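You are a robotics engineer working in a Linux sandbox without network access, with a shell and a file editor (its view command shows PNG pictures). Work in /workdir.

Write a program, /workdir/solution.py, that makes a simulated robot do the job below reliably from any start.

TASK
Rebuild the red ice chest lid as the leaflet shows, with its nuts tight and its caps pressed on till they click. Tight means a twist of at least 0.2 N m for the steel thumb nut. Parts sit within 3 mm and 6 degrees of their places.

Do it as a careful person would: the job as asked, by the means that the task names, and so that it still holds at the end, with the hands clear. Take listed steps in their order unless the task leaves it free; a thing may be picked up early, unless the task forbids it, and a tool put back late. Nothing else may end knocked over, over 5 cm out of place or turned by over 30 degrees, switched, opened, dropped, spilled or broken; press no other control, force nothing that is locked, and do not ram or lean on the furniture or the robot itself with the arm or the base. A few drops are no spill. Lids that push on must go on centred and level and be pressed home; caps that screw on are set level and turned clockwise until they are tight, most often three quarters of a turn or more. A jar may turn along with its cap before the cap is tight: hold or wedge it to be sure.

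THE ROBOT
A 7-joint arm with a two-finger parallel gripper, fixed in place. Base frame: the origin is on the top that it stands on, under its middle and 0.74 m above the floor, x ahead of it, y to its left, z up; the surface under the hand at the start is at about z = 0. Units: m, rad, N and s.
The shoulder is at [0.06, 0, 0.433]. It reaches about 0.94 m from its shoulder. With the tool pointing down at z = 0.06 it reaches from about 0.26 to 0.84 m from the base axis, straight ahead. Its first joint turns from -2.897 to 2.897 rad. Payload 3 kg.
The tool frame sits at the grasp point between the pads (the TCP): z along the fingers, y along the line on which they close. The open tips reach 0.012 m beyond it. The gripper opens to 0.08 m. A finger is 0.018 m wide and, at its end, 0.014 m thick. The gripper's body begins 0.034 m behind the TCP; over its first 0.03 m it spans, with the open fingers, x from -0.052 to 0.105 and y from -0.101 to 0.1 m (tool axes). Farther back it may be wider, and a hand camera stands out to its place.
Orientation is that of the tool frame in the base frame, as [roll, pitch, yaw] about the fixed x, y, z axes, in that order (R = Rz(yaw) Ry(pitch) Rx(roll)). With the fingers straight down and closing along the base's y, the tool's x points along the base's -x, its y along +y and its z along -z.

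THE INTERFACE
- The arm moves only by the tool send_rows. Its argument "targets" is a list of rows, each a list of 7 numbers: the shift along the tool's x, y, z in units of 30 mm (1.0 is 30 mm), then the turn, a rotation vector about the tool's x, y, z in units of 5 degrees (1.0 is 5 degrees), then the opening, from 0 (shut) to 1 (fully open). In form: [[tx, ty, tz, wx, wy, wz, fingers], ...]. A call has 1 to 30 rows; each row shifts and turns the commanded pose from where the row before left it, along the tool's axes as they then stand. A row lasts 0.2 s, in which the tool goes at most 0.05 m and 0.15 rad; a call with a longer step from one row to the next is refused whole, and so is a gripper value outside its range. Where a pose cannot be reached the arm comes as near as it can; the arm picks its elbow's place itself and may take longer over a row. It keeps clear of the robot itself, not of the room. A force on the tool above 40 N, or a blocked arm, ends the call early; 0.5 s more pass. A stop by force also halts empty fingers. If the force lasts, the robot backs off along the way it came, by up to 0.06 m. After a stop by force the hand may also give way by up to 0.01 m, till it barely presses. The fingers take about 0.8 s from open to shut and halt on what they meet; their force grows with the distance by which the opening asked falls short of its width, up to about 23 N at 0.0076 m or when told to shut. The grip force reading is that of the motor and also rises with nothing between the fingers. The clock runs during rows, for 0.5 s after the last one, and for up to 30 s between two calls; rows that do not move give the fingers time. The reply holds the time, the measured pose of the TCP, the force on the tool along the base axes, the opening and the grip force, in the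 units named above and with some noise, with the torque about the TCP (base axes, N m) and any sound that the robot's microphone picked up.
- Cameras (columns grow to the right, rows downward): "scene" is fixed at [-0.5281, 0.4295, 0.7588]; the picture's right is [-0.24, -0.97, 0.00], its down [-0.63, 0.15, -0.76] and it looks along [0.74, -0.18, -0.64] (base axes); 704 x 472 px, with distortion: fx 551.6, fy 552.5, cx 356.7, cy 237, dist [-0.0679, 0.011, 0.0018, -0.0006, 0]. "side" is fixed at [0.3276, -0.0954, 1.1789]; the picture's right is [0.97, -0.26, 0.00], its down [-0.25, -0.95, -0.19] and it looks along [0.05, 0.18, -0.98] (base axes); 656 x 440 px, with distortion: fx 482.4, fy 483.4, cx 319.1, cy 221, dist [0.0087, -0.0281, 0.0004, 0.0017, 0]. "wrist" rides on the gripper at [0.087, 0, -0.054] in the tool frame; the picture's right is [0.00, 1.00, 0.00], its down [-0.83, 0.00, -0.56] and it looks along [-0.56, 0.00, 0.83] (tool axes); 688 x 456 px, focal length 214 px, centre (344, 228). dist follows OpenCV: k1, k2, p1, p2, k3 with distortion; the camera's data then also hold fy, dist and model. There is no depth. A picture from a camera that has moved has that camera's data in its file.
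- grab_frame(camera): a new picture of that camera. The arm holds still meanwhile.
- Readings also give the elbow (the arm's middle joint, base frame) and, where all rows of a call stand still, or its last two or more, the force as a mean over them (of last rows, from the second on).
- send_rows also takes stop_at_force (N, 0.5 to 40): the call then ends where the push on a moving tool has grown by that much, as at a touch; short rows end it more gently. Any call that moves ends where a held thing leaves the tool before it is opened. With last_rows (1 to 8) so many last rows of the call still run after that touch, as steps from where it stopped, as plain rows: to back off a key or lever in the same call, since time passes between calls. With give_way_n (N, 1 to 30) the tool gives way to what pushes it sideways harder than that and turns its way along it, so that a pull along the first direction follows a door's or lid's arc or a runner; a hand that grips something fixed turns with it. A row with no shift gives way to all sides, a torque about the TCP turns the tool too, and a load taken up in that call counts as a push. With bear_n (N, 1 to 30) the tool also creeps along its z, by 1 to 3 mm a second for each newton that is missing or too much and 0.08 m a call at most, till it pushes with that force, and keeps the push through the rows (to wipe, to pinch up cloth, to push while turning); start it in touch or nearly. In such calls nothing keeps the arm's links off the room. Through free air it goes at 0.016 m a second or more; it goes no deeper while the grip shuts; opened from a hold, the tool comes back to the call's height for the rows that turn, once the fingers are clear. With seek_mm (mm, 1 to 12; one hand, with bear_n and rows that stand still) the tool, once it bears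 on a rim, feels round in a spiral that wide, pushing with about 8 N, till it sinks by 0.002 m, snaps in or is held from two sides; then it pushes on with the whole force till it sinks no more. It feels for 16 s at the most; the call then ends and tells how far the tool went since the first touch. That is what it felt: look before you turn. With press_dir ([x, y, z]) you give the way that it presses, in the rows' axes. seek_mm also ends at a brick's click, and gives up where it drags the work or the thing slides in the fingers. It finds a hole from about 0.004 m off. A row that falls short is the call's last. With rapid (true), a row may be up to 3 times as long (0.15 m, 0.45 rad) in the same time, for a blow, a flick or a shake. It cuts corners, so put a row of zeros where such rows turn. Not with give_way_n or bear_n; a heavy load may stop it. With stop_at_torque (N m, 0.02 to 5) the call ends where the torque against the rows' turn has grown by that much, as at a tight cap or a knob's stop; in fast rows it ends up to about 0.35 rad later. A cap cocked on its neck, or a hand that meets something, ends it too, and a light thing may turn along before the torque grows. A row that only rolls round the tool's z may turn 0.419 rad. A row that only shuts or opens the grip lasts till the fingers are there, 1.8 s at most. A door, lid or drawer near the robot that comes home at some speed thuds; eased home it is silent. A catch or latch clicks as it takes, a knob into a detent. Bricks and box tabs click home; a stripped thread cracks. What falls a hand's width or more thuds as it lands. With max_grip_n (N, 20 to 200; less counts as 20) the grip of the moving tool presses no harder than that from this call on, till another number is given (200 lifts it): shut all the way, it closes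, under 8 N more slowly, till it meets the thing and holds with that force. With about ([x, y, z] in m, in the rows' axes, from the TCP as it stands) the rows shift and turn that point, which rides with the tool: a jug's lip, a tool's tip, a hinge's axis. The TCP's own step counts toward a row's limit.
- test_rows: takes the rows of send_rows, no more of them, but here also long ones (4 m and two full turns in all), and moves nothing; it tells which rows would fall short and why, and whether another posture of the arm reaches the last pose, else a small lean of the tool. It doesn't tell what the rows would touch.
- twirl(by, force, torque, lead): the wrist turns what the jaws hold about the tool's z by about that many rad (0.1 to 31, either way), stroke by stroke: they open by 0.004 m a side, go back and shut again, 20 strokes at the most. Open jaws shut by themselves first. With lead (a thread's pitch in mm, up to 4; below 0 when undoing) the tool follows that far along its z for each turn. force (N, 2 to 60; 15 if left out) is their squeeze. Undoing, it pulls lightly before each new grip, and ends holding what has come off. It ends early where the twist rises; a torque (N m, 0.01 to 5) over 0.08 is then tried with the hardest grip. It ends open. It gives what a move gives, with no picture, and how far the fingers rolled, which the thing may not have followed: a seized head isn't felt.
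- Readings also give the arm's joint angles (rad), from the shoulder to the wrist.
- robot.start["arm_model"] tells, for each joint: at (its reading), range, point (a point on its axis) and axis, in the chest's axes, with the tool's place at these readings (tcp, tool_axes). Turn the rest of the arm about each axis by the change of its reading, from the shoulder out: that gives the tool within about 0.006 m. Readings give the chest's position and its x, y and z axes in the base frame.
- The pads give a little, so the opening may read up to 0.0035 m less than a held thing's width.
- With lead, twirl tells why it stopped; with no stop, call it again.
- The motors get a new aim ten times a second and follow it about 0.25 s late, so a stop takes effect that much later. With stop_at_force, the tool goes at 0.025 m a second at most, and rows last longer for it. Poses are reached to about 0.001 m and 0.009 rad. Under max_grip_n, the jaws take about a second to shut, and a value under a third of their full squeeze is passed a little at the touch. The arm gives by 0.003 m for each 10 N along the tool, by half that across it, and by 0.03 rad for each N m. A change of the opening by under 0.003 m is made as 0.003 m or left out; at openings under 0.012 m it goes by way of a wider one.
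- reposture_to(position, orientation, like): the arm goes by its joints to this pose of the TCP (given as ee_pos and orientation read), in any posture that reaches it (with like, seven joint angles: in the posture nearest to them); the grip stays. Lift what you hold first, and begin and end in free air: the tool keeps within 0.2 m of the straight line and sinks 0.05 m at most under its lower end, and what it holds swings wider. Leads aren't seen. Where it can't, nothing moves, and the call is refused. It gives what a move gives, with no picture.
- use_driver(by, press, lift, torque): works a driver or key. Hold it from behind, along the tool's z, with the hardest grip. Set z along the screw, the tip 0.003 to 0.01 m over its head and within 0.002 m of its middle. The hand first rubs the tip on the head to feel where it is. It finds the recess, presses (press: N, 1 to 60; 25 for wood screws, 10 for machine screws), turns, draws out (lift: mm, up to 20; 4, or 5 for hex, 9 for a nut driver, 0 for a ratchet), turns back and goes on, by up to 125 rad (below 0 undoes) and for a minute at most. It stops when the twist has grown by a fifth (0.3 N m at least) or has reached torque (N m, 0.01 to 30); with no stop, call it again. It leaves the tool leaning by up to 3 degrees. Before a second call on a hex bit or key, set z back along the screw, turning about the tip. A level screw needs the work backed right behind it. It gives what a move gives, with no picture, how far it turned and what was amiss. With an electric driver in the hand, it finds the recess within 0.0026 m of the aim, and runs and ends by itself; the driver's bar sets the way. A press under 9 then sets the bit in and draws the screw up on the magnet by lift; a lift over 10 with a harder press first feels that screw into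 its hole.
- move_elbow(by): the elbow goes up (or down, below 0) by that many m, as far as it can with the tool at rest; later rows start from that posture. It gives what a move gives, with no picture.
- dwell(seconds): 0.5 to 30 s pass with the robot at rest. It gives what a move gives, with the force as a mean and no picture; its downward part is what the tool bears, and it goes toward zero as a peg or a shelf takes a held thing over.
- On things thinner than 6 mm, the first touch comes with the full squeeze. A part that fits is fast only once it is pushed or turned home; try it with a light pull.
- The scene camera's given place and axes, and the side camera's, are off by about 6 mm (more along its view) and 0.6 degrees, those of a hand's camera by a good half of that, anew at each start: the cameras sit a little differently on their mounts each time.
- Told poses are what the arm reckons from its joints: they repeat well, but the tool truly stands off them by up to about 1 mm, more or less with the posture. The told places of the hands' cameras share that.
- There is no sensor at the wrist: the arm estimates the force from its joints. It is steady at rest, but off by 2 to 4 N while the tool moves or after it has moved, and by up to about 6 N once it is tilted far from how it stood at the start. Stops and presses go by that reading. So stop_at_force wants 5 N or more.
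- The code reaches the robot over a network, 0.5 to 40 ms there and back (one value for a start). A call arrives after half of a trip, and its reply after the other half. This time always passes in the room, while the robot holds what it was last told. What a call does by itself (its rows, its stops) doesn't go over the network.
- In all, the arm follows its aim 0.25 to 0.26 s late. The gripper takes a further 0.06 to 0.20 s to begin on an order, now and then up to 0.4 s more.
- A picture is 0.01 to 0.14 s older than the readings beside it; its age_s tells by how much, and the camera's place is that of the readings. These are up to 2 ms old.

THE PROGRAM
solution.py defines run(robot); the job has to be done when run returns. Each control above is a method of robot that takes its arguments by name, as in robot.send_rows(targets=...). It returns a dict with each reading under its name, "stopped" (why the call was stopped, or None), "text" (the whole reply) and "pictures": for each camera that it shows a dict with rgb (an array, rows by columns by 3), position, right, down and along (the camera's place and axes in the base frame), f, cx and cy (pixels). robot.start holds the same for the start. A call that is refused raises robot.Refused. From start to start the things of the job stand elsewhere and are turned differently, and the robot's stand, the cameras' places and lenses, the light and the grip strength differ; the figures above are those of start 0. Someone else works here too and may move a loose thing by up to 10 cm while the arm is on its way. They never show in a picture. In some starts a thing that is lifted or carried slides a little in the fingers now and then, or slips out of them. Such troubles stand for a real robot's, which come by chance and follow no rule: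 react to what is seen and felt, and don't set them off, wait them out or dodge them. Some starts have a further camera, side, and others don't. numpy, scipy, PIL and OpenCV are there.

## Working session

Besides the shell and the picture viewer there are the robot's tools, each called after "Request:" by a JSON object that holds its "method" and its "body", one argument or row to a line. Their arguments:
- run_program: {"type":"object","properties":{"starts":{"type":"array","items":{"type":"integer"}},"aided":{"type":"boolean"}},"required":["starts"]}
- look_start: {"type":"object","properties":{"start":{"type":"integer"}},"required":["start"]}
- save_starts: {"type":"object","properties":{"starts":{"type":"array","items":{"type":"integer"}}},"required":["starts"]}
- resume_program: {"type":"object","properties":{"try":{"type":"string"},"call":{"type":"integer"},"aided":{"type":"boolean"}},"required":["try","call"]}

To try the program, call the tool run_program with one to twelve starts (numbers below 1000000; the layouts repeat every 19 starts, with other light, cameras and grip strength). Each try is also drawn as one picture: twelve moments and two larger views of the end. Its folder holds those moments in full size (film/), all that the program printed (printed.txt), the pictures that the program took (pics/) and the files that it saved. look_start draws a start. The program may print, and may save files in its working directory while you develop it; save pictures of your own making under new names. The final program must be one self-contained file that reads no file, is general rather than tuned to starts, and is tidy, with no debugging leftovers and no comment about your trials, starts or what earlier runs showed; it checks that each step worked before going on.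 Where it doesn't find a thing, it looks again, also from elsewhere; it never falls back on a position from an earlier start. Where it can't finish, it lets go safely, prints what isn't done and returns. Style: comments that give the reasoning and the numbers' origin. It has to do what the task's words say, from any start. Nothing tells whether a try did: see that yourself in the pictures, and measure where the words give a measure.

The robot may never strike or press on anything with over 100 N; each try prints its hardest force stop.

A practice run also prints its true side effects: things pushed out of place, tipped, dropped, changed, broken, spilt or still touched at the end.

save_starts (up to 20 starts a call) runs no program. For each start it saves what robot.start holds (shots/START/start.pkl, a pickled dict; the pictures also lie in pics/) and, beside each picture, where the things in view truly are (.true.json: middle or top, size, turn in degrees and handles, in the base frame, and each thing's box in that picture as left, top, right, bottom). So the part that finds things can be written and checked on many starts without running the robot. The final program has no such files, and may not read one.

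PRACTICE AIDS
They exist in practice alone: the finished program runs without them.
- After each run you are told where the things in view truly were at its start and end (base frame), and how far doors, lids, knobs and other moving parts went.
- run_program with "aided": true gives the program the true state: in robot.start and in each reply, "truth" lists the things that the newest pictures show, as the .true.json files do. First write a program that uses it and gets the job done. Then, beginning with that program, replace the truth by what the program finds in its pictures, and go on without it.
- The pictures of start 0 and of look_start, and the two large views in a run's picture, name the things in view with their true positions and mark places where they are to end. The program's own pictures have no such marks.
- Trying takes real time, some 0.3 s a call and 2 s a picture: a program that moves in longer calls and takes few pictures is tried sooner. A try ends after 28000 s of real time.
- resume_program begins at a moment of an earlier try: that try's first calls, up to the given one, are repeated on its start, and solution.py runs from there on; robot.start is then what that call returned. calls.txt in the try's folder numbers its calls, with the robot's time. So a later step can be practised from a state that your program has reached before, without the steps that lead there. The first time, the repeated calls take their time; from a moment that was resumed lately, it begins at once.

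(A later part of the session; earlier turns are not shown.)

```bash
cd /workdir && cat dev/src/00_head.py dev/src/10_geometry.py dev/src/20_robot.py
```

```text
"""Rebuild the ice chest lid in the order of its leaflet."""
from dataclasses import dataclass, field
from functools import cached_property
from itertools import product

import cv2
import numpy as np
from scipy.ndimage import binary_erosion, binary_fill_holes, gaussian_filter1d
from scipy.optimize import least_squares
from scipy.spatial.transform import Rotation

MM = 0.001
DEG = np.pi / 180


class Trouble(Exception):
    """A step did not work; whoever asked for it may try in another way."""


def note(*words):  #DEV
    pass  #DEV


def say(*words):
    print(*words)


# ---------------------------------------------------------------------------
# Geometry. Poses are 4 x 4 matrices, in the base frame unless named otherwise.
# ---------------------------------------------------------------------------

def shift(x=0.0, y=0.0, z=0.0):
    pose = np.eye(4)
    pose[:3, 3] = x, y, z
    return pose


def turn(x=0.0, y=0.0, z=0.0):
    """The turn with this rotation vector."""
    pose = np.eye(4)
    pose[:3, :3] = cv2.Rodrigues(np.array([x, y, z], float))[0]
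    return pose


def level(x, y, yaw, z=0.0):
    return shift(x, y, z) @ turn(z=yaw)


def nudge(six):
    """A small change of pose from three shifts and a rotation vector."""
    return shift(*six[:3]) @ turn(*six[3:6])


def inverse(pose):
    return np.linalg.inv(pose)


def carry(pose, points):
    """Points (n x 3) as one pose or a stack of poses places them."""
    return np.asarray(points, float) @ np.swapaxes(pose[..., :3, :3], -1, -2) + pose[..., None, :3, 3]


def heading(pose):
    return np.arctan2(pose[1, 0], pose[0, 0])


def wrap(angle, period=2 * np.pi):
    return (angle + period / 2) % period - period / 2


def apart(a, b):
    """Distance between two poses as seen from above."""
    return np.linalg.norm(a[:2, 3] - b[:2, 3])


def unit(vectors):
    return vectors / (np.linalg.norm(vectors, axis=-1, keepdims=True) + 1e-12)


def lattice(*axes):
    return np.array(list(product(*axes)), float)


class Box:
    """A block from corner `low` to corner `high` in a frame, grown on all sides by `pad`."""

    def __init__(self, low, high, frame=np.eye(4), pad=0.0):
        low, high = np.array(low, float), np.array(high, float)
        self.frame = frame @ shift(*(low + high) / 2)
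        self.half, self.pad = (high - low) / 2, pad

    def local(self, points):
        return (points - self.frame[:3, 3]) @ self.frame[:3, :3]

    def corners(self):
        return carry(self.frame, lattice((-1, 1), (-1, 1), (-1, 1)) * (self.half + self.pad))

    def distance(self, points):
        out = np.abs(self.local(points)) - self.half
        return np.linalg.norm(np.maximum(out, 0), axis=-1) + np.minimum(out.max(-1), 0) - self.pad

    def hides(self, eye, points):
        """Whether the block lies between the eye and each point."""
        start = self.local(eye)
        way = self.local(points) - start
        way = np.where(np.abs(way) < 1e-9, 1e-9, way)
        half = self.half + self.pad
        a, b = (-half - start) / way, (half - start) / way
        enter, leave = np.minimum(a, b).max(-1), np.maximum(a, b).min(-1)
        return (enter < leave) & (leave > 0) & (enter < 1)


def clearance(boxes, centres, radii):
    """The least gap between the boxes and each set of spheres (centres: sets x spheres x 3)."""
    gap = np.full(centres.shape[:-2], 0.1)
    middle = centres.mean(-2)
    span = (np.linalg.norm(centres - middle[..., None, :], axis=-1) + radii).max(-1)
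    for box in boxes:
        near = box.distance(middle) - span < gap
        if near.any():
            gap[near] = np.minimum(gap[near], (box.distance(centres[near]) - radii).min(-1))
    return gap


# ---------------------------------------------------------------------------
# The robot: its shape, its kinematics and its moves.
# ---------------------------------------------------------------------------

DOWN = turn(x=np.pi)   # fingers straight down, the hand camera on the frame's +x side
TIP = 12 * MM          # the fingertips reach this far beyond the TCP
FINGER = 9 * MM        # half a finger's width
WIDE = 80 * MM         # the full opening
AXIS = np.array([0.06, 0.0])  # where the first joint's axis stands

# The robot's own stand, measured in the fixed cameras' pictures: the plate that overhangs the
# table, the foot under it, the arm's base with its column, and the pole on the plate's corner.
PLATE = Box((-0.2, -0.13, 0.07), (0.15, 0.21, 0.1), pad=3 * MM)
STAND = [PLATE,
         Box((0, 0, -0.1), (0, 0, -0.03), pad=0.115),
         Box((-0.04, -0.02, 0.14), (0.05, 0.02, 0.17), pad=0.07),
         Box((0.06, 0, 0.17), (0.06, 0, 0.44), pad=0.075),
         Box((-0.17, 0.165, 0.1), (-0.17, 0.165, 1.5), pad=0.04)]
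TABLE = Box((-2, -2, -1), (2, 2, 0))


def spheres(xs, ys, zs, radius):
    return np.array([(*centre, radius) for centre in product(xs, ys, zs)])


# The hand without its fingers as spheres (x, y, z, radius) in the tool frame: the task's figures,
# refined from side views of the hand, with 2 to 3 mm to spare.
HAND = np.vstack([
    spheres((-0.013, 0.013), np.linspace(-0.094, 0.094, 13), (-0.042,), 0.011),
    spheres((0,), np.linspace(-0.082, 0.082, 9), (-0.06, -0.088), 0.028),
    spheres((-0.044,), (-0.009, 0.009), (-0.048, -0.068), 0.012),     # box on the hand's back
    spheres((0.092,), (0,), (-0.061,), 0.021),                        # camera
    spheres((0.04, 0.06), (0,), (-0.08,), 0.016),                     # its bracket
    spheres((-0.015, 0.015), (-0.068,), (-0.127,), 0.026),            # guiding grip
    spheres((0,), (0,), (-0.13, -0.17, -0.21, -0.25), 0.049)])        # wrist
NOTHING = np.empty((0, 4))


def hand_spheres(opening):
    """The hand with its fingers, which step 13 mm outward between pad and root."""
    y = opening / 2 + np.array([3, 11]) * MM
    sides = np.r_[y, -y]
    return np.vstack([HAND,
                      spheres((-6 * MM, 6 * MM), sides, (9 * MM, 2 * MM, -5 * MM), 3 * MM),
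                      spheres((0,), np.array([-1, 1]) * (opening / 2 + 0.014), (-0.014,), 0.009),
                      spheres((0,), np.array([-1, 1]) * (opening / 2 + 0.019), (-0.027,), 0.011)])


class Kinematics:
    """The arm as robot.start["arm_model"] gives it. All methods take stacks of postures."""

    def __init__(self, start):
        model, chest = start["arm_model"], np.array(start["chest position"])
        self.home = np.array(model["at"])
        self.low, self.high = np.array(model["range"]).T
        self.points = np.array(model["point"]) + chest
        self.axes = unit(np.array(model["axis"]))
        self.tool = shift(*(np.array(model["tcp"]) + chest))
        self.tool[:3, :3] = Rotation.from_matrix(np.array(model["tool_axes"]).T).as_matrix()
        self.cross = [np.cross(np.eye(3), axis) for axis in self.axes]

    def forward(self, q):
        """Tool poses, and a point on each joint's axis with that axis."""
        pose = np.tile(np.eye(4), (len(q), 1, 1))
        points, axes = np.empty((2, len(q), 7, 3))
        for j, k in enumerate(self.cross):
            axes[:, j] = pose[:, :3, :3] @ self.axes[j]
            points[:, j] = pose[:, :3, :3] @ self.points[j] + pose[:, :3, 3]
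            angle = (q[:, j] - self.home[j])[:, None, None]
            pose[:, :3, :3] = pose[:, :3, :3] @ (np.eye(3) + np.sin(angle) * k + (1 - np.cos(angle)) * (k @ k))
            pose[:, :3, 3] = points[:, j] - pose[:, :3, :3] @ self.points[j]
        return pose @ self.tool, points, axes

    def solve(self, goals, q, rounds=40, margin=0.04):
        """Damped least squares from postures q, kept `margin` rad off the joints' ends."""
        low, high = self.low + margin, self.high - margin
        q = np.clip(q, low, high)
        for _ in range(rounds):
            pose, points, axes = self.forward(q)
            twist = Rotation.from_matrix(goals[:, :3, :3] @ pose[:, :3, :3].swapaxes(1, 2)).as_rotvec()
            error = np.hstack([goals[:, :3, 3] - pose[:, :3, 3], 0.3 * twist])
            jacobian = np.concatenate([np.cross(axes, pose[:, None, :3, 3] - points), 0.3 * axes], -1)
            if np.abs(error).max() < 0.05 * MM:
                break
            for _ in range(2):  # the second pass leaves out the joints that push against their ends
                square = jacobian.swapaxes(1, 2) @ jacobian + 2e-4 * np.eye(6)
                step = (jacobian @ np.linalg.solve(square, error[..., None]))[..., 0]
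                stuck = ((q <= low) & (step < 0)) | ((q >= high) & (step > 0))
                jacobian = jacobian * ~stuck[..., None]
            step /= np.maximum(1, np.abs(step).max(1, keepdims=True) / 0.4)
            q = np.clip(q + step, low, high)
        return q, np.abs(error).max(1) < 0.5 * MM

    def seeds(self, goal):
        """Starting postures for a pose: the elbow up, then swung to either side."""
        azimuth = np.arctan2(goal[1, 3] - AXIS[1], goal[0, 3] - AXIS[0])
        roll = wrap(azimuth - np.arctan2(goal[1, 1], goal[0, 1]) + np.pi / 2 + 0.8) - 0.8
        rows = []
        for swing, wrist in ((0, 0), (0.5, -0.9), (-0.5, 0.9), (0.9, -1.6), (-0.9, 1.6), (0, 1.4), (0, -1.4)):
            rows.append([azimuth - swing, 0.6, swing, 2.4, wrist, 0.5, wrap(roll - 0.7 * wrist + 0.8) - 0.8])
        return np.array(rows)

    def links(self, q):
        """Tool poses, and the arm from elbow to wrist as spheres (centres, radii)."""
        pose, points, axes = self.forward(q)
        elbow, wrist, flange = points[:, 3], points[:, 5], points[:, 6]
        along, bulge = axes[:, 4], axes[:, 5]
        centres = [wrist, (wrist + flange) / 2, wrist + 0.075 * bulge, wrist + 0.07 * bulge - 0.09 * along,
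                   wrist + 0.035 * bulge - 0.18 * along, wrist - 0.27 * along, elbow]
        return pose, np.stack(centres, 1), np.array([0.06, 0.05, 0.058, 0.05, 0.055, 0.065, 0.1])


class Arm:
    """Plans and makes moves. `obstacles()` gives the boxes that the arm is to keep off."""

    def __init__(self, robot, obstacles):
        self.robot, self.obstacles = robot, obstacles
        self.kinematics = Kinematics(robot.start)
        self.reading = robot.start
        self.aim = self.pose           # the commanded pose, from which the next row starts
        self.fingers = WIDE            # the commanded opening
        self.load = NOTHING            # spheres round what is held, in the tool frame
        self.heard = ""

    @property
    def pose(self):
        pose = shift(*self.reading["ee_pos"])
        pose[:3, :3] = Rotation.from_euler("xyz", self.reading["orientation"]).as_matrix()
        return pose

    @property
    def joints(self):
        return np.array(self.reading["joint angles"])

    @property
    def opening(self):
        return self.reading["opening"]

    @property
    def force(self):
        return np.array(self.reading.get("mean force", self.reading["force"]))

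    def call(self, control, **arguments):
        try:
            self.reading = getattr(self.robot, control)(**arguments)
        except self.robot.Refused as refusal:
            raise Trouble(f"{control} was refused: {refusal}") from None
        self.heard += self.reading["text"]
        return self.reading["stopped"]

    # -- planning --

    def hand_gap(self, poses, opening, boxes, load=NOTHING, table=True):
        shape = np.vstack([hand_spheres(opening), load])
        return clearance(boxes + STAND + [TABLE] * table, carry(poses, shape[:, :3]), shape[:, 3])

    def gap(self, q, opening, boxes, load=NOTHING):
        """The least gap between the whole arm, in each posture, and everything else."""
        poses, centres, radii = self.kinematics.links(q)
        return np.minimum(self.hand_gap(poses, opening, boxes, load),
                          clearance(boxes + STAND + [TABLE], centres, radii))

    def postures(self, ways, opening, boxes, load=NOTHING):
        """For each way (poses that rows will join), the best posture at its first pose and its cost.

        The cost is infinite where the arm cannot follow the way clear of the boxes.
        """
        ways = np.array(ways)
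        best, cost = np.zeros((len(ways), 7)), np.full(len(ways), np.inf)
        free = np.flatnonzero((self.hand_gap(ways, opening, boxes, load) > 0).all(1))
        if len(free):
            seeds = np.array([self.kinematics.seeds(ways[i, -1]) for i in free])
            owner, q = np.repeat(free, seeds.shape[1]), seeds.reshape(-1, 7)
            # Solve the last pose first, as it is the tightest, and walk back from there.
            room = np.full(len(q), np.inf)
            for k in reversed(range(ways.shape[1])):
                if len(q):
                    last = k == ways.shape[1] - 1
                    new, good = self.kinematics.solve(ways[owner, k], q, 40 if last else 12)
                    good &= last | (np.abs(new - q).max(1) < 1.2)
                    good[good] = self.gap(new[good], opening, boxes, load) > 0
                    room = np.minimum(room, np.minimum(new - self.kinematics.low, self.kinematics.high - new).min(1))
                    owner, q, room = owner[good], new[good], room[good]
            # An upright elbow and a straight wrist, well off the joints' ends, track rows best.
            price = (0.3 * np.abs(q[:, 2]) + 0.3 * np.abs(q[:, 4]) + 4 * np.maximum(0, 0.2 - room)
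                     + 0.05 * np.abs(q - self.joints).sum(1))
            for i, posture, amount in zip(owner, q, price):
                if amount < cost[i]:
                    best[i], cost[i] = posture, amount
        return best, cost

    def route(self, goal):
        """Postures that lead to the goal posture by straight joint moves in free air."""
        boxes, start = self.obstacles(), self.joints
        ends = np.array([start, goal])
        slack = self.gap(ends, self.opening, boxes, self.load) - 2 * MM

        def free(a, b):
            """Keep 15 mm off, except near an end that is itself closer to something."""
            q = np.linspace(a, b, 3 + int(np.abs(b - a).max() / 0.03))
            poses = self.kinematics.forward(q)[0]
            away = np.abs(q[:, None] - ends).max(-1)
            needed = np.minimum(0.015, (slack + 0.02 * away).min(1))
            sinks = min(poses[0, 2, 3], poses[-1, 2, 3]) - poses[:, 2, 3].min()
            return sinks < 0.04 and (self.gap(q, self.opening, boxes, self.load) >= needed).all()

        if free(start, goal):
            return [goal]
        # Otherwise go by postures above the two ends, the lowest and nearest that will do.
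        stops = []
        for q, pose in zip(ends, self.kinematics.forward(ends)[0]):
            out = np.append(unit(pose[:2, 3] - AXIS), 0)
            moves = sorted(product((0.05, 0.12, 0.2, 0.3), (0, 0.08, -0.08, 0.18, -0.18)),
                           key=lambda move: move[0] + 1.5 * abs(move[1]))
            raised = np.array([shift(*(out * far)) @ shift(z=up) @ pose for up, far in moves])
            found, good = self.kinematics.solve(raised, np.tile(q, (len(moves), 1)), 20)
            good &= self.gap(found, self.opening, boxes, self.load) > 0.015
            stops.append([q] + [stop for stop in found[good] if free(q, stop)])
        pairs = sorted(product(range(len(stops[0])), range(len(stops[1]))), key=sum)[1:]
        for i, j in pairs[:80]:
            if free(stops[0][i], stops[1][j]):
                return [stops[0][i]] * (i > 0) + [stops[1][j]] * (j > 0) + [goal]
        # Last, by an upright posture 0.45 m out and 0.4 m up, where the hand can turn freely.
        for share in (0.5, 0.0, 1.0):
            middle = start + (goal - start) * share
            middle = np.array([middle[0] + middle[2], -0.25, 0, 2.4, 0, 1.0, middle[6] + 0.7 * middle[4]])
            middle = np.clip(middle, self.kinematics.low + 0.1, self.kinematics.high - 0.1)
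            ways = [next((k for k, stop in enumerate(side) if free(stop, middle)), None) for side in stops]
            if None not in ways:
                i, j = ways
                return [stops[0][i]] * (i > 0) + [middle] + [stops[1][j]] * (j > 0) + [goal]
        raise Trouble("no free way for the arm")

    # -- moving --

    def travel(self, pose, posture):
        """Go by the joints to a pose in free air."""
        steps, last = [], self.joints
        for stop in self.route(posture):
            # Short legs keep the tool near the straight line, as reposture_to demands.
            legs = 1 + int(np.abs(stop - last)[:4].max() / 1.1)
            steps += list(np.linspace(last, stop, legs + 1)[1:])
            last = stop
        poses = list(self.kinematics.forward(np.array(steps))[0][:-1]) + [pose]
        for q, goal in zip(steps, poses):
            stopped = self.call("reposture_to", position=goal[:3, 3].tolist(), like=q.tolist(),
                                orientation=Rotation.from_matrix(goal[:3, :3]).as_euler("xyz").tolist())
            self.aim = self.pose if stopped else goal
            if stopped:
                raise Trouble(f"the arm was stopped on its way: {stopped}")

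    def rows(self, start, goal, step):
        """Rows for the straight way between two poses, `step` m and 0.12 rad a row at most."""
        way = goal[:3, 3] - start[:3, 3]
        twist = Rotation.from_matrix(start[:3, :3].T @ goal[:3, :3]).as_rotvec()
        count = 1 + int(max(np.linalg.norm(way) / step, np.linalg.norm(twist) / 0.12))
        return [[*((start @ turn(*twist * i / count))[:3, :3].T @ way / count / 0.03).tolist(),
                 *(twist / count / (5 * DEG)).tolist(), float(self.fingers / WIDE)] for i in range(count)]

    def move(self, *goals, step=0.025, **options):
        """Go straight through the poses; gives the reason if the move was stopped."""
        rows = sum((self.rows(a, b, step) for a, b in zip((self.aim,) + goals, goals)), [])
        for first in range(0, len(rows), 30):
            stopped = self.call("send_rows", targets=rows[first:first + 30], **options)
            if stopped:
                self.aim = self.pose
                return stopped
        # After a row that fell short, the commanded pose is no longer the one asked for.
        off = np.linalg.norm(self.pose[:3, 3] - goals[-1][:3, 3])
        self.aim = self.pose if "out of reach" in self.reading["text"] else goals[-1]
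        return "out of reach" if "out of reach" in self.reading["text"] and off > 2 * MM else None

    def set_fingers(self, opening, **options):
        self.fingers = float(np.clip(opening, 0, WIDE))
        self.call("send_rows", targets=[[0, 0, 0, 0, 0, 0, self.fingers / WIDE]], **options)
```

```bash
cd /workdir && cat dev/src/30_shapes.py dev/src/40_vision.py
```

```text
# ---------------------------------------------------------------------------
# The things of the job. Sizes are measured in the hand camera's pictures.
# ---------------------------------------------------------------------------

def oblong(left, right, near, far):
    return np.array([(left, near), (right, near), (right, far), (left, far)], float)


def centred(width, length, x=0.0):
    return oblong(x - width / 2, x + width / 2, -length / 2, length / 2)


def circle(radius, x=0.0, y=0.0, sides=24):
    """A polygon whose sides touch the circle."""
    angles = np.arange(sides) * 2 * np.pi / sides
    return np.c_[np.cos(angles), np.sin(angles)] * radius / np.cos(np.pi / sides) + (x, y)


def along_outline(outline, z, spacing, corner=0.0):
    """Rows of (point, tangent, outward normal) along a counter-clockwise outline, and their sides."""
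    rows, sides = [], []
    for side, (a, b) in enumerate(zip(outline, np.roll(outline, -1, 0))):
        length, (tx, ty) = np.linalg.norm(b - a) - 2 * corner, unit(b - a)
        count = max(1, round(length / spacing))
        for place in corner + (np.arange(count) + 0.5) / count * length:
            rows.append([(a[0] + tx * place, a[1] + ty * place, z), (tx, ty, 0), (ty, -tx, 0)])
            sides.append(side)
    return np.array(rows), np.array(sides)


class Solid:
    """A convex outline drawn out from z = low to z = high in a frame."""

    def __init__(self, outline, low, high, frame=np.eye(4), spacing=2 * MM):
        count, up = len(outline), np.array([0, 0, 1.0])
        way = unit(np.roll(outline, -1, 0) - outline)
        normals = np.vstack([np.c_[way[:, 1], -way[:, 0], np.zeros(count)], -up, up])
        offsets = np.r_[(normals[:count, :2] * outline).sum(1), -low, high]
        rows, faces, creases = [], [], []
        for z, lid in ((low, count), (high, count + 1)):
            rim, sides = along_outline(outline, z, spacing)
            rows += list(rim)
            faces += [(side, lid) for side in sides]
            creases += [True] * len(rim)
        # Upright edges count only where they bound the picture: a drum has no others.
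        steps = max(1, round((high - low) / spacing))
        for side, z in product(range(count), low + (np.arange(steps) + 0.5) / steps * (high - low)):
            before = (side - 1) % count
            rows.append([(*outline[side], z), up, unit(normals[side] + normals[before])])
            faces.append((before, side))
            creases.append(False)
        self.rows, self.faces, self.creases = np.array(rows) @ frame[:3, :3].T, np.array(faces), np.array(creases)
        self.rows[:, 0] += frame[:3, 3]
        self.normals = normals @ frame[:3, :3].T
        self.offsets = offsets + self.normals @ frame[:3, 3]
        self.corners = carry(frame, [(*corner, z) for corner in outline for z in (low, high)])

    def edges(self, eye):
        facing = (self.normals @ eye > self.offsets)[self.faces].sum(1)
        return self.rows[(facing == 1) | ((facing == 2) & self.creases)]

    def covers(self, eye, points):
        """Whether each point lies in this solid, or behind it as seen from the eye."""
        inside = self.offsets + 0.1 * MM - points @ self.normals.T
        rate = (eye - points) @ self.normals.T
        reach = inside / np.where(np.abs(rate) < 1e-12, 1e-12, rate)
        return np.where(rate < 0, reach, 0).max(1).clip(0) < np.where(rate >= 0, reach, 1).min(1)


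class Shape:
    """Solids, and marks such as holes on their upper faces. The origin is on the underside."""

    def __init__(self, solids, marks=()):
        self.solids = solids
        self.marks = np.concatenate([np.empty((0, 3, 3)), *marks])
        self.corners = np.vstack([np.empty((0, 3))] + [solid.corners for solid in solids])

    def edges(self, eye):
        """Rows of (point, tangent, outward normal) for all that shows from the eye."""
        rows = [self.marks]
        for solid in self.solids:
            shown = solid.edges(eye)
            for other in self.solids:
                if other is not solid:
                    shown = shown[~other.covers(eye, shown[:, 0])]
            rows.append(shown)
        return np.concatenate(rows)

    def box(self, pose, pad=0.0):
        return Box(self.corners.min(0), self.corners.max(0), pose, pad)


def holes(z, *circles):
    return [along_outline(circle(*(np.array(hole) * MM), sides=12), z * MM, 1)[0] for hole in circles]


def block(left, right, near, far, low, high, spacing=2):
    return Solid(oblong(left, right, near, far) * MM, low * MM, high * MM, spacing=spacing * MM)


def drum(radius, low, high, frame=np.eye(4)):
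    return Solid(circle(radius * MM), low * MM, high * MM, frame)


# The shell's frame: on the table under its middle, x along it and y toward its hinge side.
DECK = 26 * MM
POCKET_FLOOR = 6 * MM
STUD_TOP = 43 * MM
POCKETS = [(-88.5 * MM, 92 * MM), (-29.5 * MM, 66 * MM), (29.5 * MM, 66 * MM), (88.5 * MM, 92 * MM)]  # x, length
POCKET_WIDTH = 43 * MM
STUDS = np.array([(-85, 77), (85, 77), (0, -77)]) * MM
POSTS = lattice((-129, 129), (-32, 32)) * MM
RIM = along_outline(centred(292 * MM, 192 * MM), DECK, 6 * MM, corner=15 * MM)[0]
POCKET_RIMS = [along_outline(centred(POCKET_WIDTH, length, x), DECK, 6 * MM, corner=4 * MM)[0] * [[1], [1], [-1]]
               for x, length in POCKETS]
SHELL_SIZE = np.array([148 * MM, 98 * MM, DECK])

KNUCKLE = shift(0, 25 * MM, 6 * MM) @ turn(y=np.pi / 2)
MOUNTING_HOLES = holes(8, (3.85, 0, 0), (2.9, -18, 0), (2.9, 18, 0))
SHAPES = {
    "long foam": Shape([block(-20.6, 20.6, -44.8, 44.8, 0, 29.3, 4)]),
    "short foam": Shape([block(-20.6, 20.6, -32, 32, 0, 29.3, 4)]),
    "hinge": Shape([block(-25, 25, -13, 20, 0, 8), drum(6, -25, -11.5, KNUCKLE), drum(6, 11.5, 25, KNUCKLE)],
                   MOUNTING_HOLES),
    "latch": Shape([block(-26, 26, -24, 13, 0, 8), block(-12.5, 12.5, -35, -24, 0, 15)], MOUNTING_HOLES),
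    "nut": Shape([drum(12, 7, 18), drum(8, 0, 7)], holes(18, (3.5, 0, 0))),
    "liner": Shape([block(-141, 141, -47, 47, 0, 4, 6), block(-115.5, 115.5, -52.7, 52.7, 0, 14.6, 6),
                    block(-35, 35, -8.7, 8.7, 14.6, 31, 4)], holes(4, *[(3.8, *post / MM) for post in POSTS])),
    "leaflet": Shape([block(-210, 210, 0, 193, 0, 2, 50)]),   # its foot
    "cap": Shape([drum(8.75, 0, 17)]),
}
NEEDED = {"long foam": 2, "short foam": 2, "hinge": 2, "latch": 1, "nut": 3, "liner": 1, "cap": 4}
# The turn after which a part looks the same.
PERIOD = {"long foam": np.pi, "short foam": np.pi, "hinge": 2 * np.pi, "latch": 2 * np.pi, "liner": np.pi,
          "nut": 0, "cap": 0}
# The heights at which a part shows its footprint. Steel sides mirror the wood: only tops count.
LEVELS = {"long foam": (0.003, 0.029), "short foam": (0.003, 0.029), "hinge": (0.002, 0.008), "latch": (0.008,),
          "liner": (0.001, 0.014), "leaflet": (0.002,), "nut": (0.018,), "cap": (0.004, 0.017)}


# ---------------------------------------------------------------------------
# Seeing: pictures, and the fit of a shape's edges to them.
# ---------------------------------------------------------------------------

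class Camera:
    """A lens at a pose whose axes are the picture's right, its down and the line of sight."""

    def __init__(self, picture):
        self.pose = shift(*picture["position"])
        axes = np.stack([picture["right"], picture["down"], picture["along"]], 1)
        self.pose[:3, :3] = Rotation.from_matrix(axes).as_matrix()
        self.focal = np.array([picture["f"], picture.get("fy", picture["f"])], float)
        self.centre = np.array([picture["cx"], picture["cy"]], float)
        self.dist = np.array(picture.get("dist", np.zeros(5)), float)
        self.size = np.array(picture["rgb"].shape[1::-1])

    @property
    def eye(self):
        return self.pose[:3, 3]

    def project(self, points, pose=None):
        """Pixels of points; those behind the lens or far off its axis land outside the picture."""
        pose = self.pose if pose is None else pose
        local = (points - pose[:3, 3]) @ pose[:3, :3]
        flat = local[..., :2] / np.maximum(local[..., 2:], 1e-4)
        if self.dist.any():
            (k1, k2, p1, p2, k3), x, y = self.dist, flat[..., 0], flat[..., 1]
            r2 = np.minimum(x * x + y * y, 4.0)
            radial = 1 + r2 * (k1 + r2 * (k2 + r2 * k3))
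            flat = np.stack([x * radial + 2 * p1 * x * y + p2 * (r2 + 2 * x * x),
                             y * radial + 2 * p2 * x * y + p1 * (r2 + 2 * y * y)], -1)
        return np.clip(flat * self.focal + self.centre, -3000, 3000)

    def meets(self, pixels, z):
        """Where the pixels' rays meet the level z; far away if they point upward."""
        flat = cv2.undistortPoints(((pixels - self.centre) / self.focal).reshape(-1, 1, 2), np.eye(3), self.dist)
        rays = np.c_[flat[:, 0], np.ones(len(flat))].reshape(*pixels.shape[:-1], 3) @ self.pose[:3, :3].T
        return self.eye + rays * (z - self.eye[2]) / np.minimum(rays[..., 2:], -1e-3)


def sample(image, pixels, outside=0):
    """An image's values at pixels given as rows x columns x 2."""
    return cv2.remap(image, pixels.astype(np.float32), None, cv2.INTER_LINEAR, borderValue=[outside] * 3)


def paint(mask, pixels, value):
    """Fill the convex hull of the pixels, to a sixteenth of a pixel."""
    cv2.fillConvexPoly(mask, cv2.convexHull(np.rint(pixels * 16).astype(np.int32)), value, shift=4)


def past_hand(camera, opening, held=()):
    """The mask of pixels that look past the hand; `camera` stands in the tool frame.

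    The outlines are those of the fingers and of the body's lower edge, 2 mm larger all round.
    """
    mask = np.ones(camera.size[::-1], np.uint8)
    for side in (-1, 1):
        pad = lattice((-11, 11), (-2, 16), (14, -8))
        root = np.vstack([pad[pad[:, 2] < 0], lattice((-14, 14), (0, 30), (-36,))])
        for corners in (pad, root):
            paint(mask, camera.project((corners * MM + (0, opening / 2, 0)) * (1, side, 1)), 0)
    for corners in held:
        paint(mask, camera.project(corners), 0)
    mask[int(camera.project(np.array([22 * MM, 0, -32 * MM]))[1]):] = 0
    return mask


class View(Camera):
    """A picture with its camera. `clear` marks the pixels that may be used.

    `doubt` is how far off it may show a place: 6 mm and 0.6 degrees at a metre, if uncalibrated.
    """

    def __init__(self, picture, mount=np.eye(4), clear=None, doubt=0.017):
        super().__init__(picture)
        self.told, self.doubt = self.pose, doubt
        self.pose = self.told @ mount
        self.rgb = picture["rgb"].astype(np.float32)
        self.clear = np.ones(self.rgb.shape[:2], np.uint8) if clear is None else clear

    def shows(self, points, boxes=(), border=3):
        """Whether each point is in the picture, neither behind the hand nor behind a box."""
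        clear = cv2.erode(self.clear, np.ones((2 * border + 1,) * 2, np.uint8), borderValue=0)
        shown = sample(clear, self.project(points)[None])[0] > 0
        for box in boxes:
            shown &= ~box.hides(self.eye, points)
        return shown

    def table_mask(self, screens):
        """The usable pixels whose rays reach the table's level without meeting a box."""
        columns, rows = np.meshgrid(*[np.arange(2, size, 4) for size in self.size])
        ground = self.meets(np.stack([columns, rows], -1), 0)
        hidden = np.any([box.hides(self.eye, ground) for box in screens], 0).astype(np.uint8)
        return self.clear * (cv2.resize(hidden * 255, tuple(self.size.tolist())) < 40)

    @cached_property
    def tones(self):
        return np.log(cv2.GaussianBlur(self.rgb, (0, 0), 0.7) + 3)

    @property
    def redness(self):
        """About 0.7 on the wooden table, lit or shaded, and 0.1 on the parts."""
        return self.tones[..., 0] - self.tones[..., 1]

    @property
    def blueness(self):
        return self.tones[..., 2] - self.tones[..., 0]


class EdgeFit:
    """Moves a pose until the edges of a shape lie on edges in the pictures.

    `edges(view, pose)` gives rows of (point, tangent, outward normal) in the thing's own frame.
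    `spread` tells for each of the six ways to move (about `pivot`) how far off the pose may be.
    With `bright`, the thing is known to be brighter than what lies outward of its edges.
    """

    STEP = 0.25  # pixels between the samples across an edge

    def __init__(self, views, edges, pose, spread, bright=False, pivot=None):
        self.views, self.edges, self.bright = views, edges, bright
        self.free = np.flatnonzero(spread)
        self.spread = np.array(spread, float)[self.free]
        self.pivot = pose if pivot is None else pivot
        self.rest = inverse(self.pivot) @ pose
        self.change = np.zeros(len(self.free))   # in units of the spread
        self.support, self.count, self.matches = 0.0, 0, []
        self.doubt = self.spread.copy()
        self.search()
        for _ in range(3):
            self.refine()
        self.pose = self.moved(self.change)

    def moved(self, change):
        six = np.zeros(6)
        six[self.free] = change * self.spread
        return self.pivot @ nudge(six) @ self.rest

    def linearise(self, view):
        """Edge points, their pixels and normals there, and how the free moves shift them."""
        pose = self.moved(self.change)
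        rows = self.edges(view, pose)
        points = rows[:, 0]
        pixels = view.project(carry(pose, points))
        along, outward = (view.project(carry(pose, points + rows[:, k] * 0.2 * MM)) - pixels for k in (1, 2))
        normals = unit(along[:, ::-1] * (1, -1))
        normals *= np.where((normals * outward).sum(1) < 0, -1, 1)[:, None]
        shifts = [((view.project(carry(self.moved(self.change + 0.01 * way), points)) - pixels) * normals).sum(1)
                  for way in np.eye(len(self.free))]
        return points, pixels, normals, np.stack(shifts, 1) / 0.01

    def strengths(self, view, pixels, normals, reach):
        """How clear an edge is (0 to 1) at each offset, up to `reach` pixels, along each normal."""
        offsets = np.arange(-reach - 2, reach + 2.01, self.STEP)
        line = pixels[:, None] + offsets[:, None] * normals[:, None]
        along = (normals[:, ::-1] * (1, -1))[:, None]
        profile = sum(sample(view.rgb, line + k * along) for k in (-1.5, -0.5, 0.5, 1.5)) / 4
        slope = gaussian_filter1d(profile, 0.6 / self.STEP, axis=1, order=1) / self.STEP
        slope = np.maximum(-slope[..., 1], 0) * 1.7 if self.bright else np.linalg.norm(slope, axis=-1)
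        cut = int(2 / self.STEP)
        # Grain and wood texture give 2 to 4 grey levels a pixel, a part's outline 10 and more.
        return (slope / (slope + 10))[:, cut:-cut]

    def search(self):
        """Try a grid over the three freest moves, so that the fit starts on the right edges."""
        found = [(view, *self.linearise(view)[1:]) for view in self.views]
        found = [item for item in found if len(item[1])]
        if not found:
            return
        effect = np.percentile(np.abs(np.vstack([item[3] for item in found])), 90, axis=0)
        counts = np.where(effect >= np.sort(effect)[-3:][0], np.clip(np.ceil(effect), 1, 10), 0).astype(int)
        grid = lattice(*[np.arange(-count, count + 1) / max(count, 1) for count in counts])
        blur = max(0.5, (effect / np.maximum(counts, 1))[counts > 0].max() / 2)
        score = np.zeros(len(grid))
        for view, pixels, normals, shifts in found:
            reach = int(min(effect.sum() + 3, 60))
            strength = gaussian_filter1d(self.strengths(view, pixels, normals, reach), blur / self.STEP, axis=1)
            index = np.rint((grid @ shifts.T + reach) / self.STEP).astype(int).clip(0, strength.shape[1] - 1)
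            score += strength[np.arange(len(pixels)), index].sum(1)
        self.change = grid[np.argmax(score * (1 - 0.02 * (grid ** 2).sum(1)))]

    def refine(self, reach=2):
        """Match each point with the clearest edge near it and solve for the least robust error."""
        self.matches, parts = [], []
        for view in self.views:
            points, pixels, normals, shifts = self.linearise(view)
            if not len(points):
                continue
            strength = self.strengths(view, pixels, normals, reach)
            peak, rows = strength[:, 1:-1].argmax(1) + 1, np.arange(len(points))
            before, best, after = (strength[rows, peak + k] for k in (-1, 0, 1))
            weight = np.where((best >= before) & (best >= after) & (best > 0.2), best, 0)
            between = np.clip(0.5 * (before - after) / np.minimum(before - 2 * best + after, -1e-9), -1, 1)
            offsets = (peak + between) * self.STEP - reach
            parts.append((shifts, offsets, weight))
            good = weight > 0
            self.matches.append((view, points[good], (pixels + offsets[:, None] * normals)[good], normals[good]))
        if not parts:
            self.support, self.count = 0.0, 0
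            return
        shifts, offsets, weight = (np.concatenate(column) for column in zip(*parts))
        step = np.zeros(len(self.free))
        for _ in range(6):
            trust = weight / (1 + ((offsets - shifts @ step) / 0.6) ** 2)
            normal = shifts.T @ (shifts * trust[:, None]) + np.eye(len(step))
            step = np.linalg.solve(normal, shifts.T @ (trust * offsets) - self.change)
        self.change = self.change + step
        self.doubt = np.sqrt(np.diag(np.linalg.inv(normal))) * self.spread
        self.count = int(((weight > 0) & (np.abs(offsets - shifts @ step) < 0.8)).sum())
        self.support = self.count / len(offsets)


def calibrate(matches, mount, shell):
    """The hand camera's true place on its mount, and the shell's pose, from matched edges.

    Views from several sides part the two; the deck's known height fixes the scale.
    """
    def errors(x):
        moved, pose = nudge(x[:6] * MM), shell @ level(*x[6:] * MM)
        misses = [((view.project(carry(pose, points), view.told @ moved) - pixels) * normals).sum(1)
                  for view, points, pixels, normals in matches]
        return np.concatenate(misses + [x[:3] / 8, x[3:6] / 12])  # twice the mount's stated errors

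    first = np.r_[mount[:3, 3], Rotation.from_matrix(mount[:3, :3]).as_rotvec(), 0, 0, 0] / MM
    x = least_squares(errors, first, loss="soft_l1", f_scale=0.3, diff_step=None, max_nfev=25).x
    return nudge(x[:6] * MM), shell @ level(*x[6:] * MM)


def contrast(image):
    """Local contrast, clipped so that no one bright thing outweighs a pattern."""
    return np.clip(image - cv2.GaussianBlur(image, (0, 0), 5), -0.15, 0.15)


def shell_guesses(views, cell=4 * MM):
    """Likely poses of the shell, the best first: its pale deck and darker pockets seen from above."""
    xs = np.arange(-0.9, 0.9, cell)
    ground = np.stack([*np.meshgrid(xs, xs), np.full((len(xs),) * 2, DECK)], -1)
    maps = []
    for view in views:
        pixels = view.project(ground)
        seen = cv2.erode(sample(view.clear, pixels), np.ones((9, 9), np.uint8))
        maps.append(contrast(np.log(sample(view.rgb, pixels)[..., 1] + 4)) * seen)
    u, v = np.meshgrid(*[np.arange(-0.2, 0.2 + cell / 2, cell)] * 2)
    found = []
    for yaw in np.arange(0, 180, 3) * DEG:
        x, y = np.abs(u * np.cos(yaw) + v * np.sin(yaw)), np.abs(v * np.cos(yaw) - u * np.sin(yaw))
        pattern = ((x < SHELL_SIZE[0]) & (y < SHELL_SIZE[1])).astype(np.float32)
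        for middle, length in POCKETS:
            pattern[(np.abs(x - middle) < POCKET_WIDTH / 2) & (y < length / 2)] = 0.6
        pattern = contrast(pattern)
        score = sum(np.maximum(cv2.filter2D(image, -1, pattern), 0) for image in maps) / (pattern ** 2).sum()
        for _ in range(3):
            _, best, _, (column, row) = cv2.minMaxLoc(score)
            found.append((best, level(xs[column], xs[row], yaw)))
            cv2.circle(score, (column, row), 12, 0, -1)
    guesses = []
    for _, pose in sorted(found, key=lambda item: -item[0]):
        if all(apart(pose, other) > 0.05 for other in guesses):
            guesses.append(pose)
    return guesses
```

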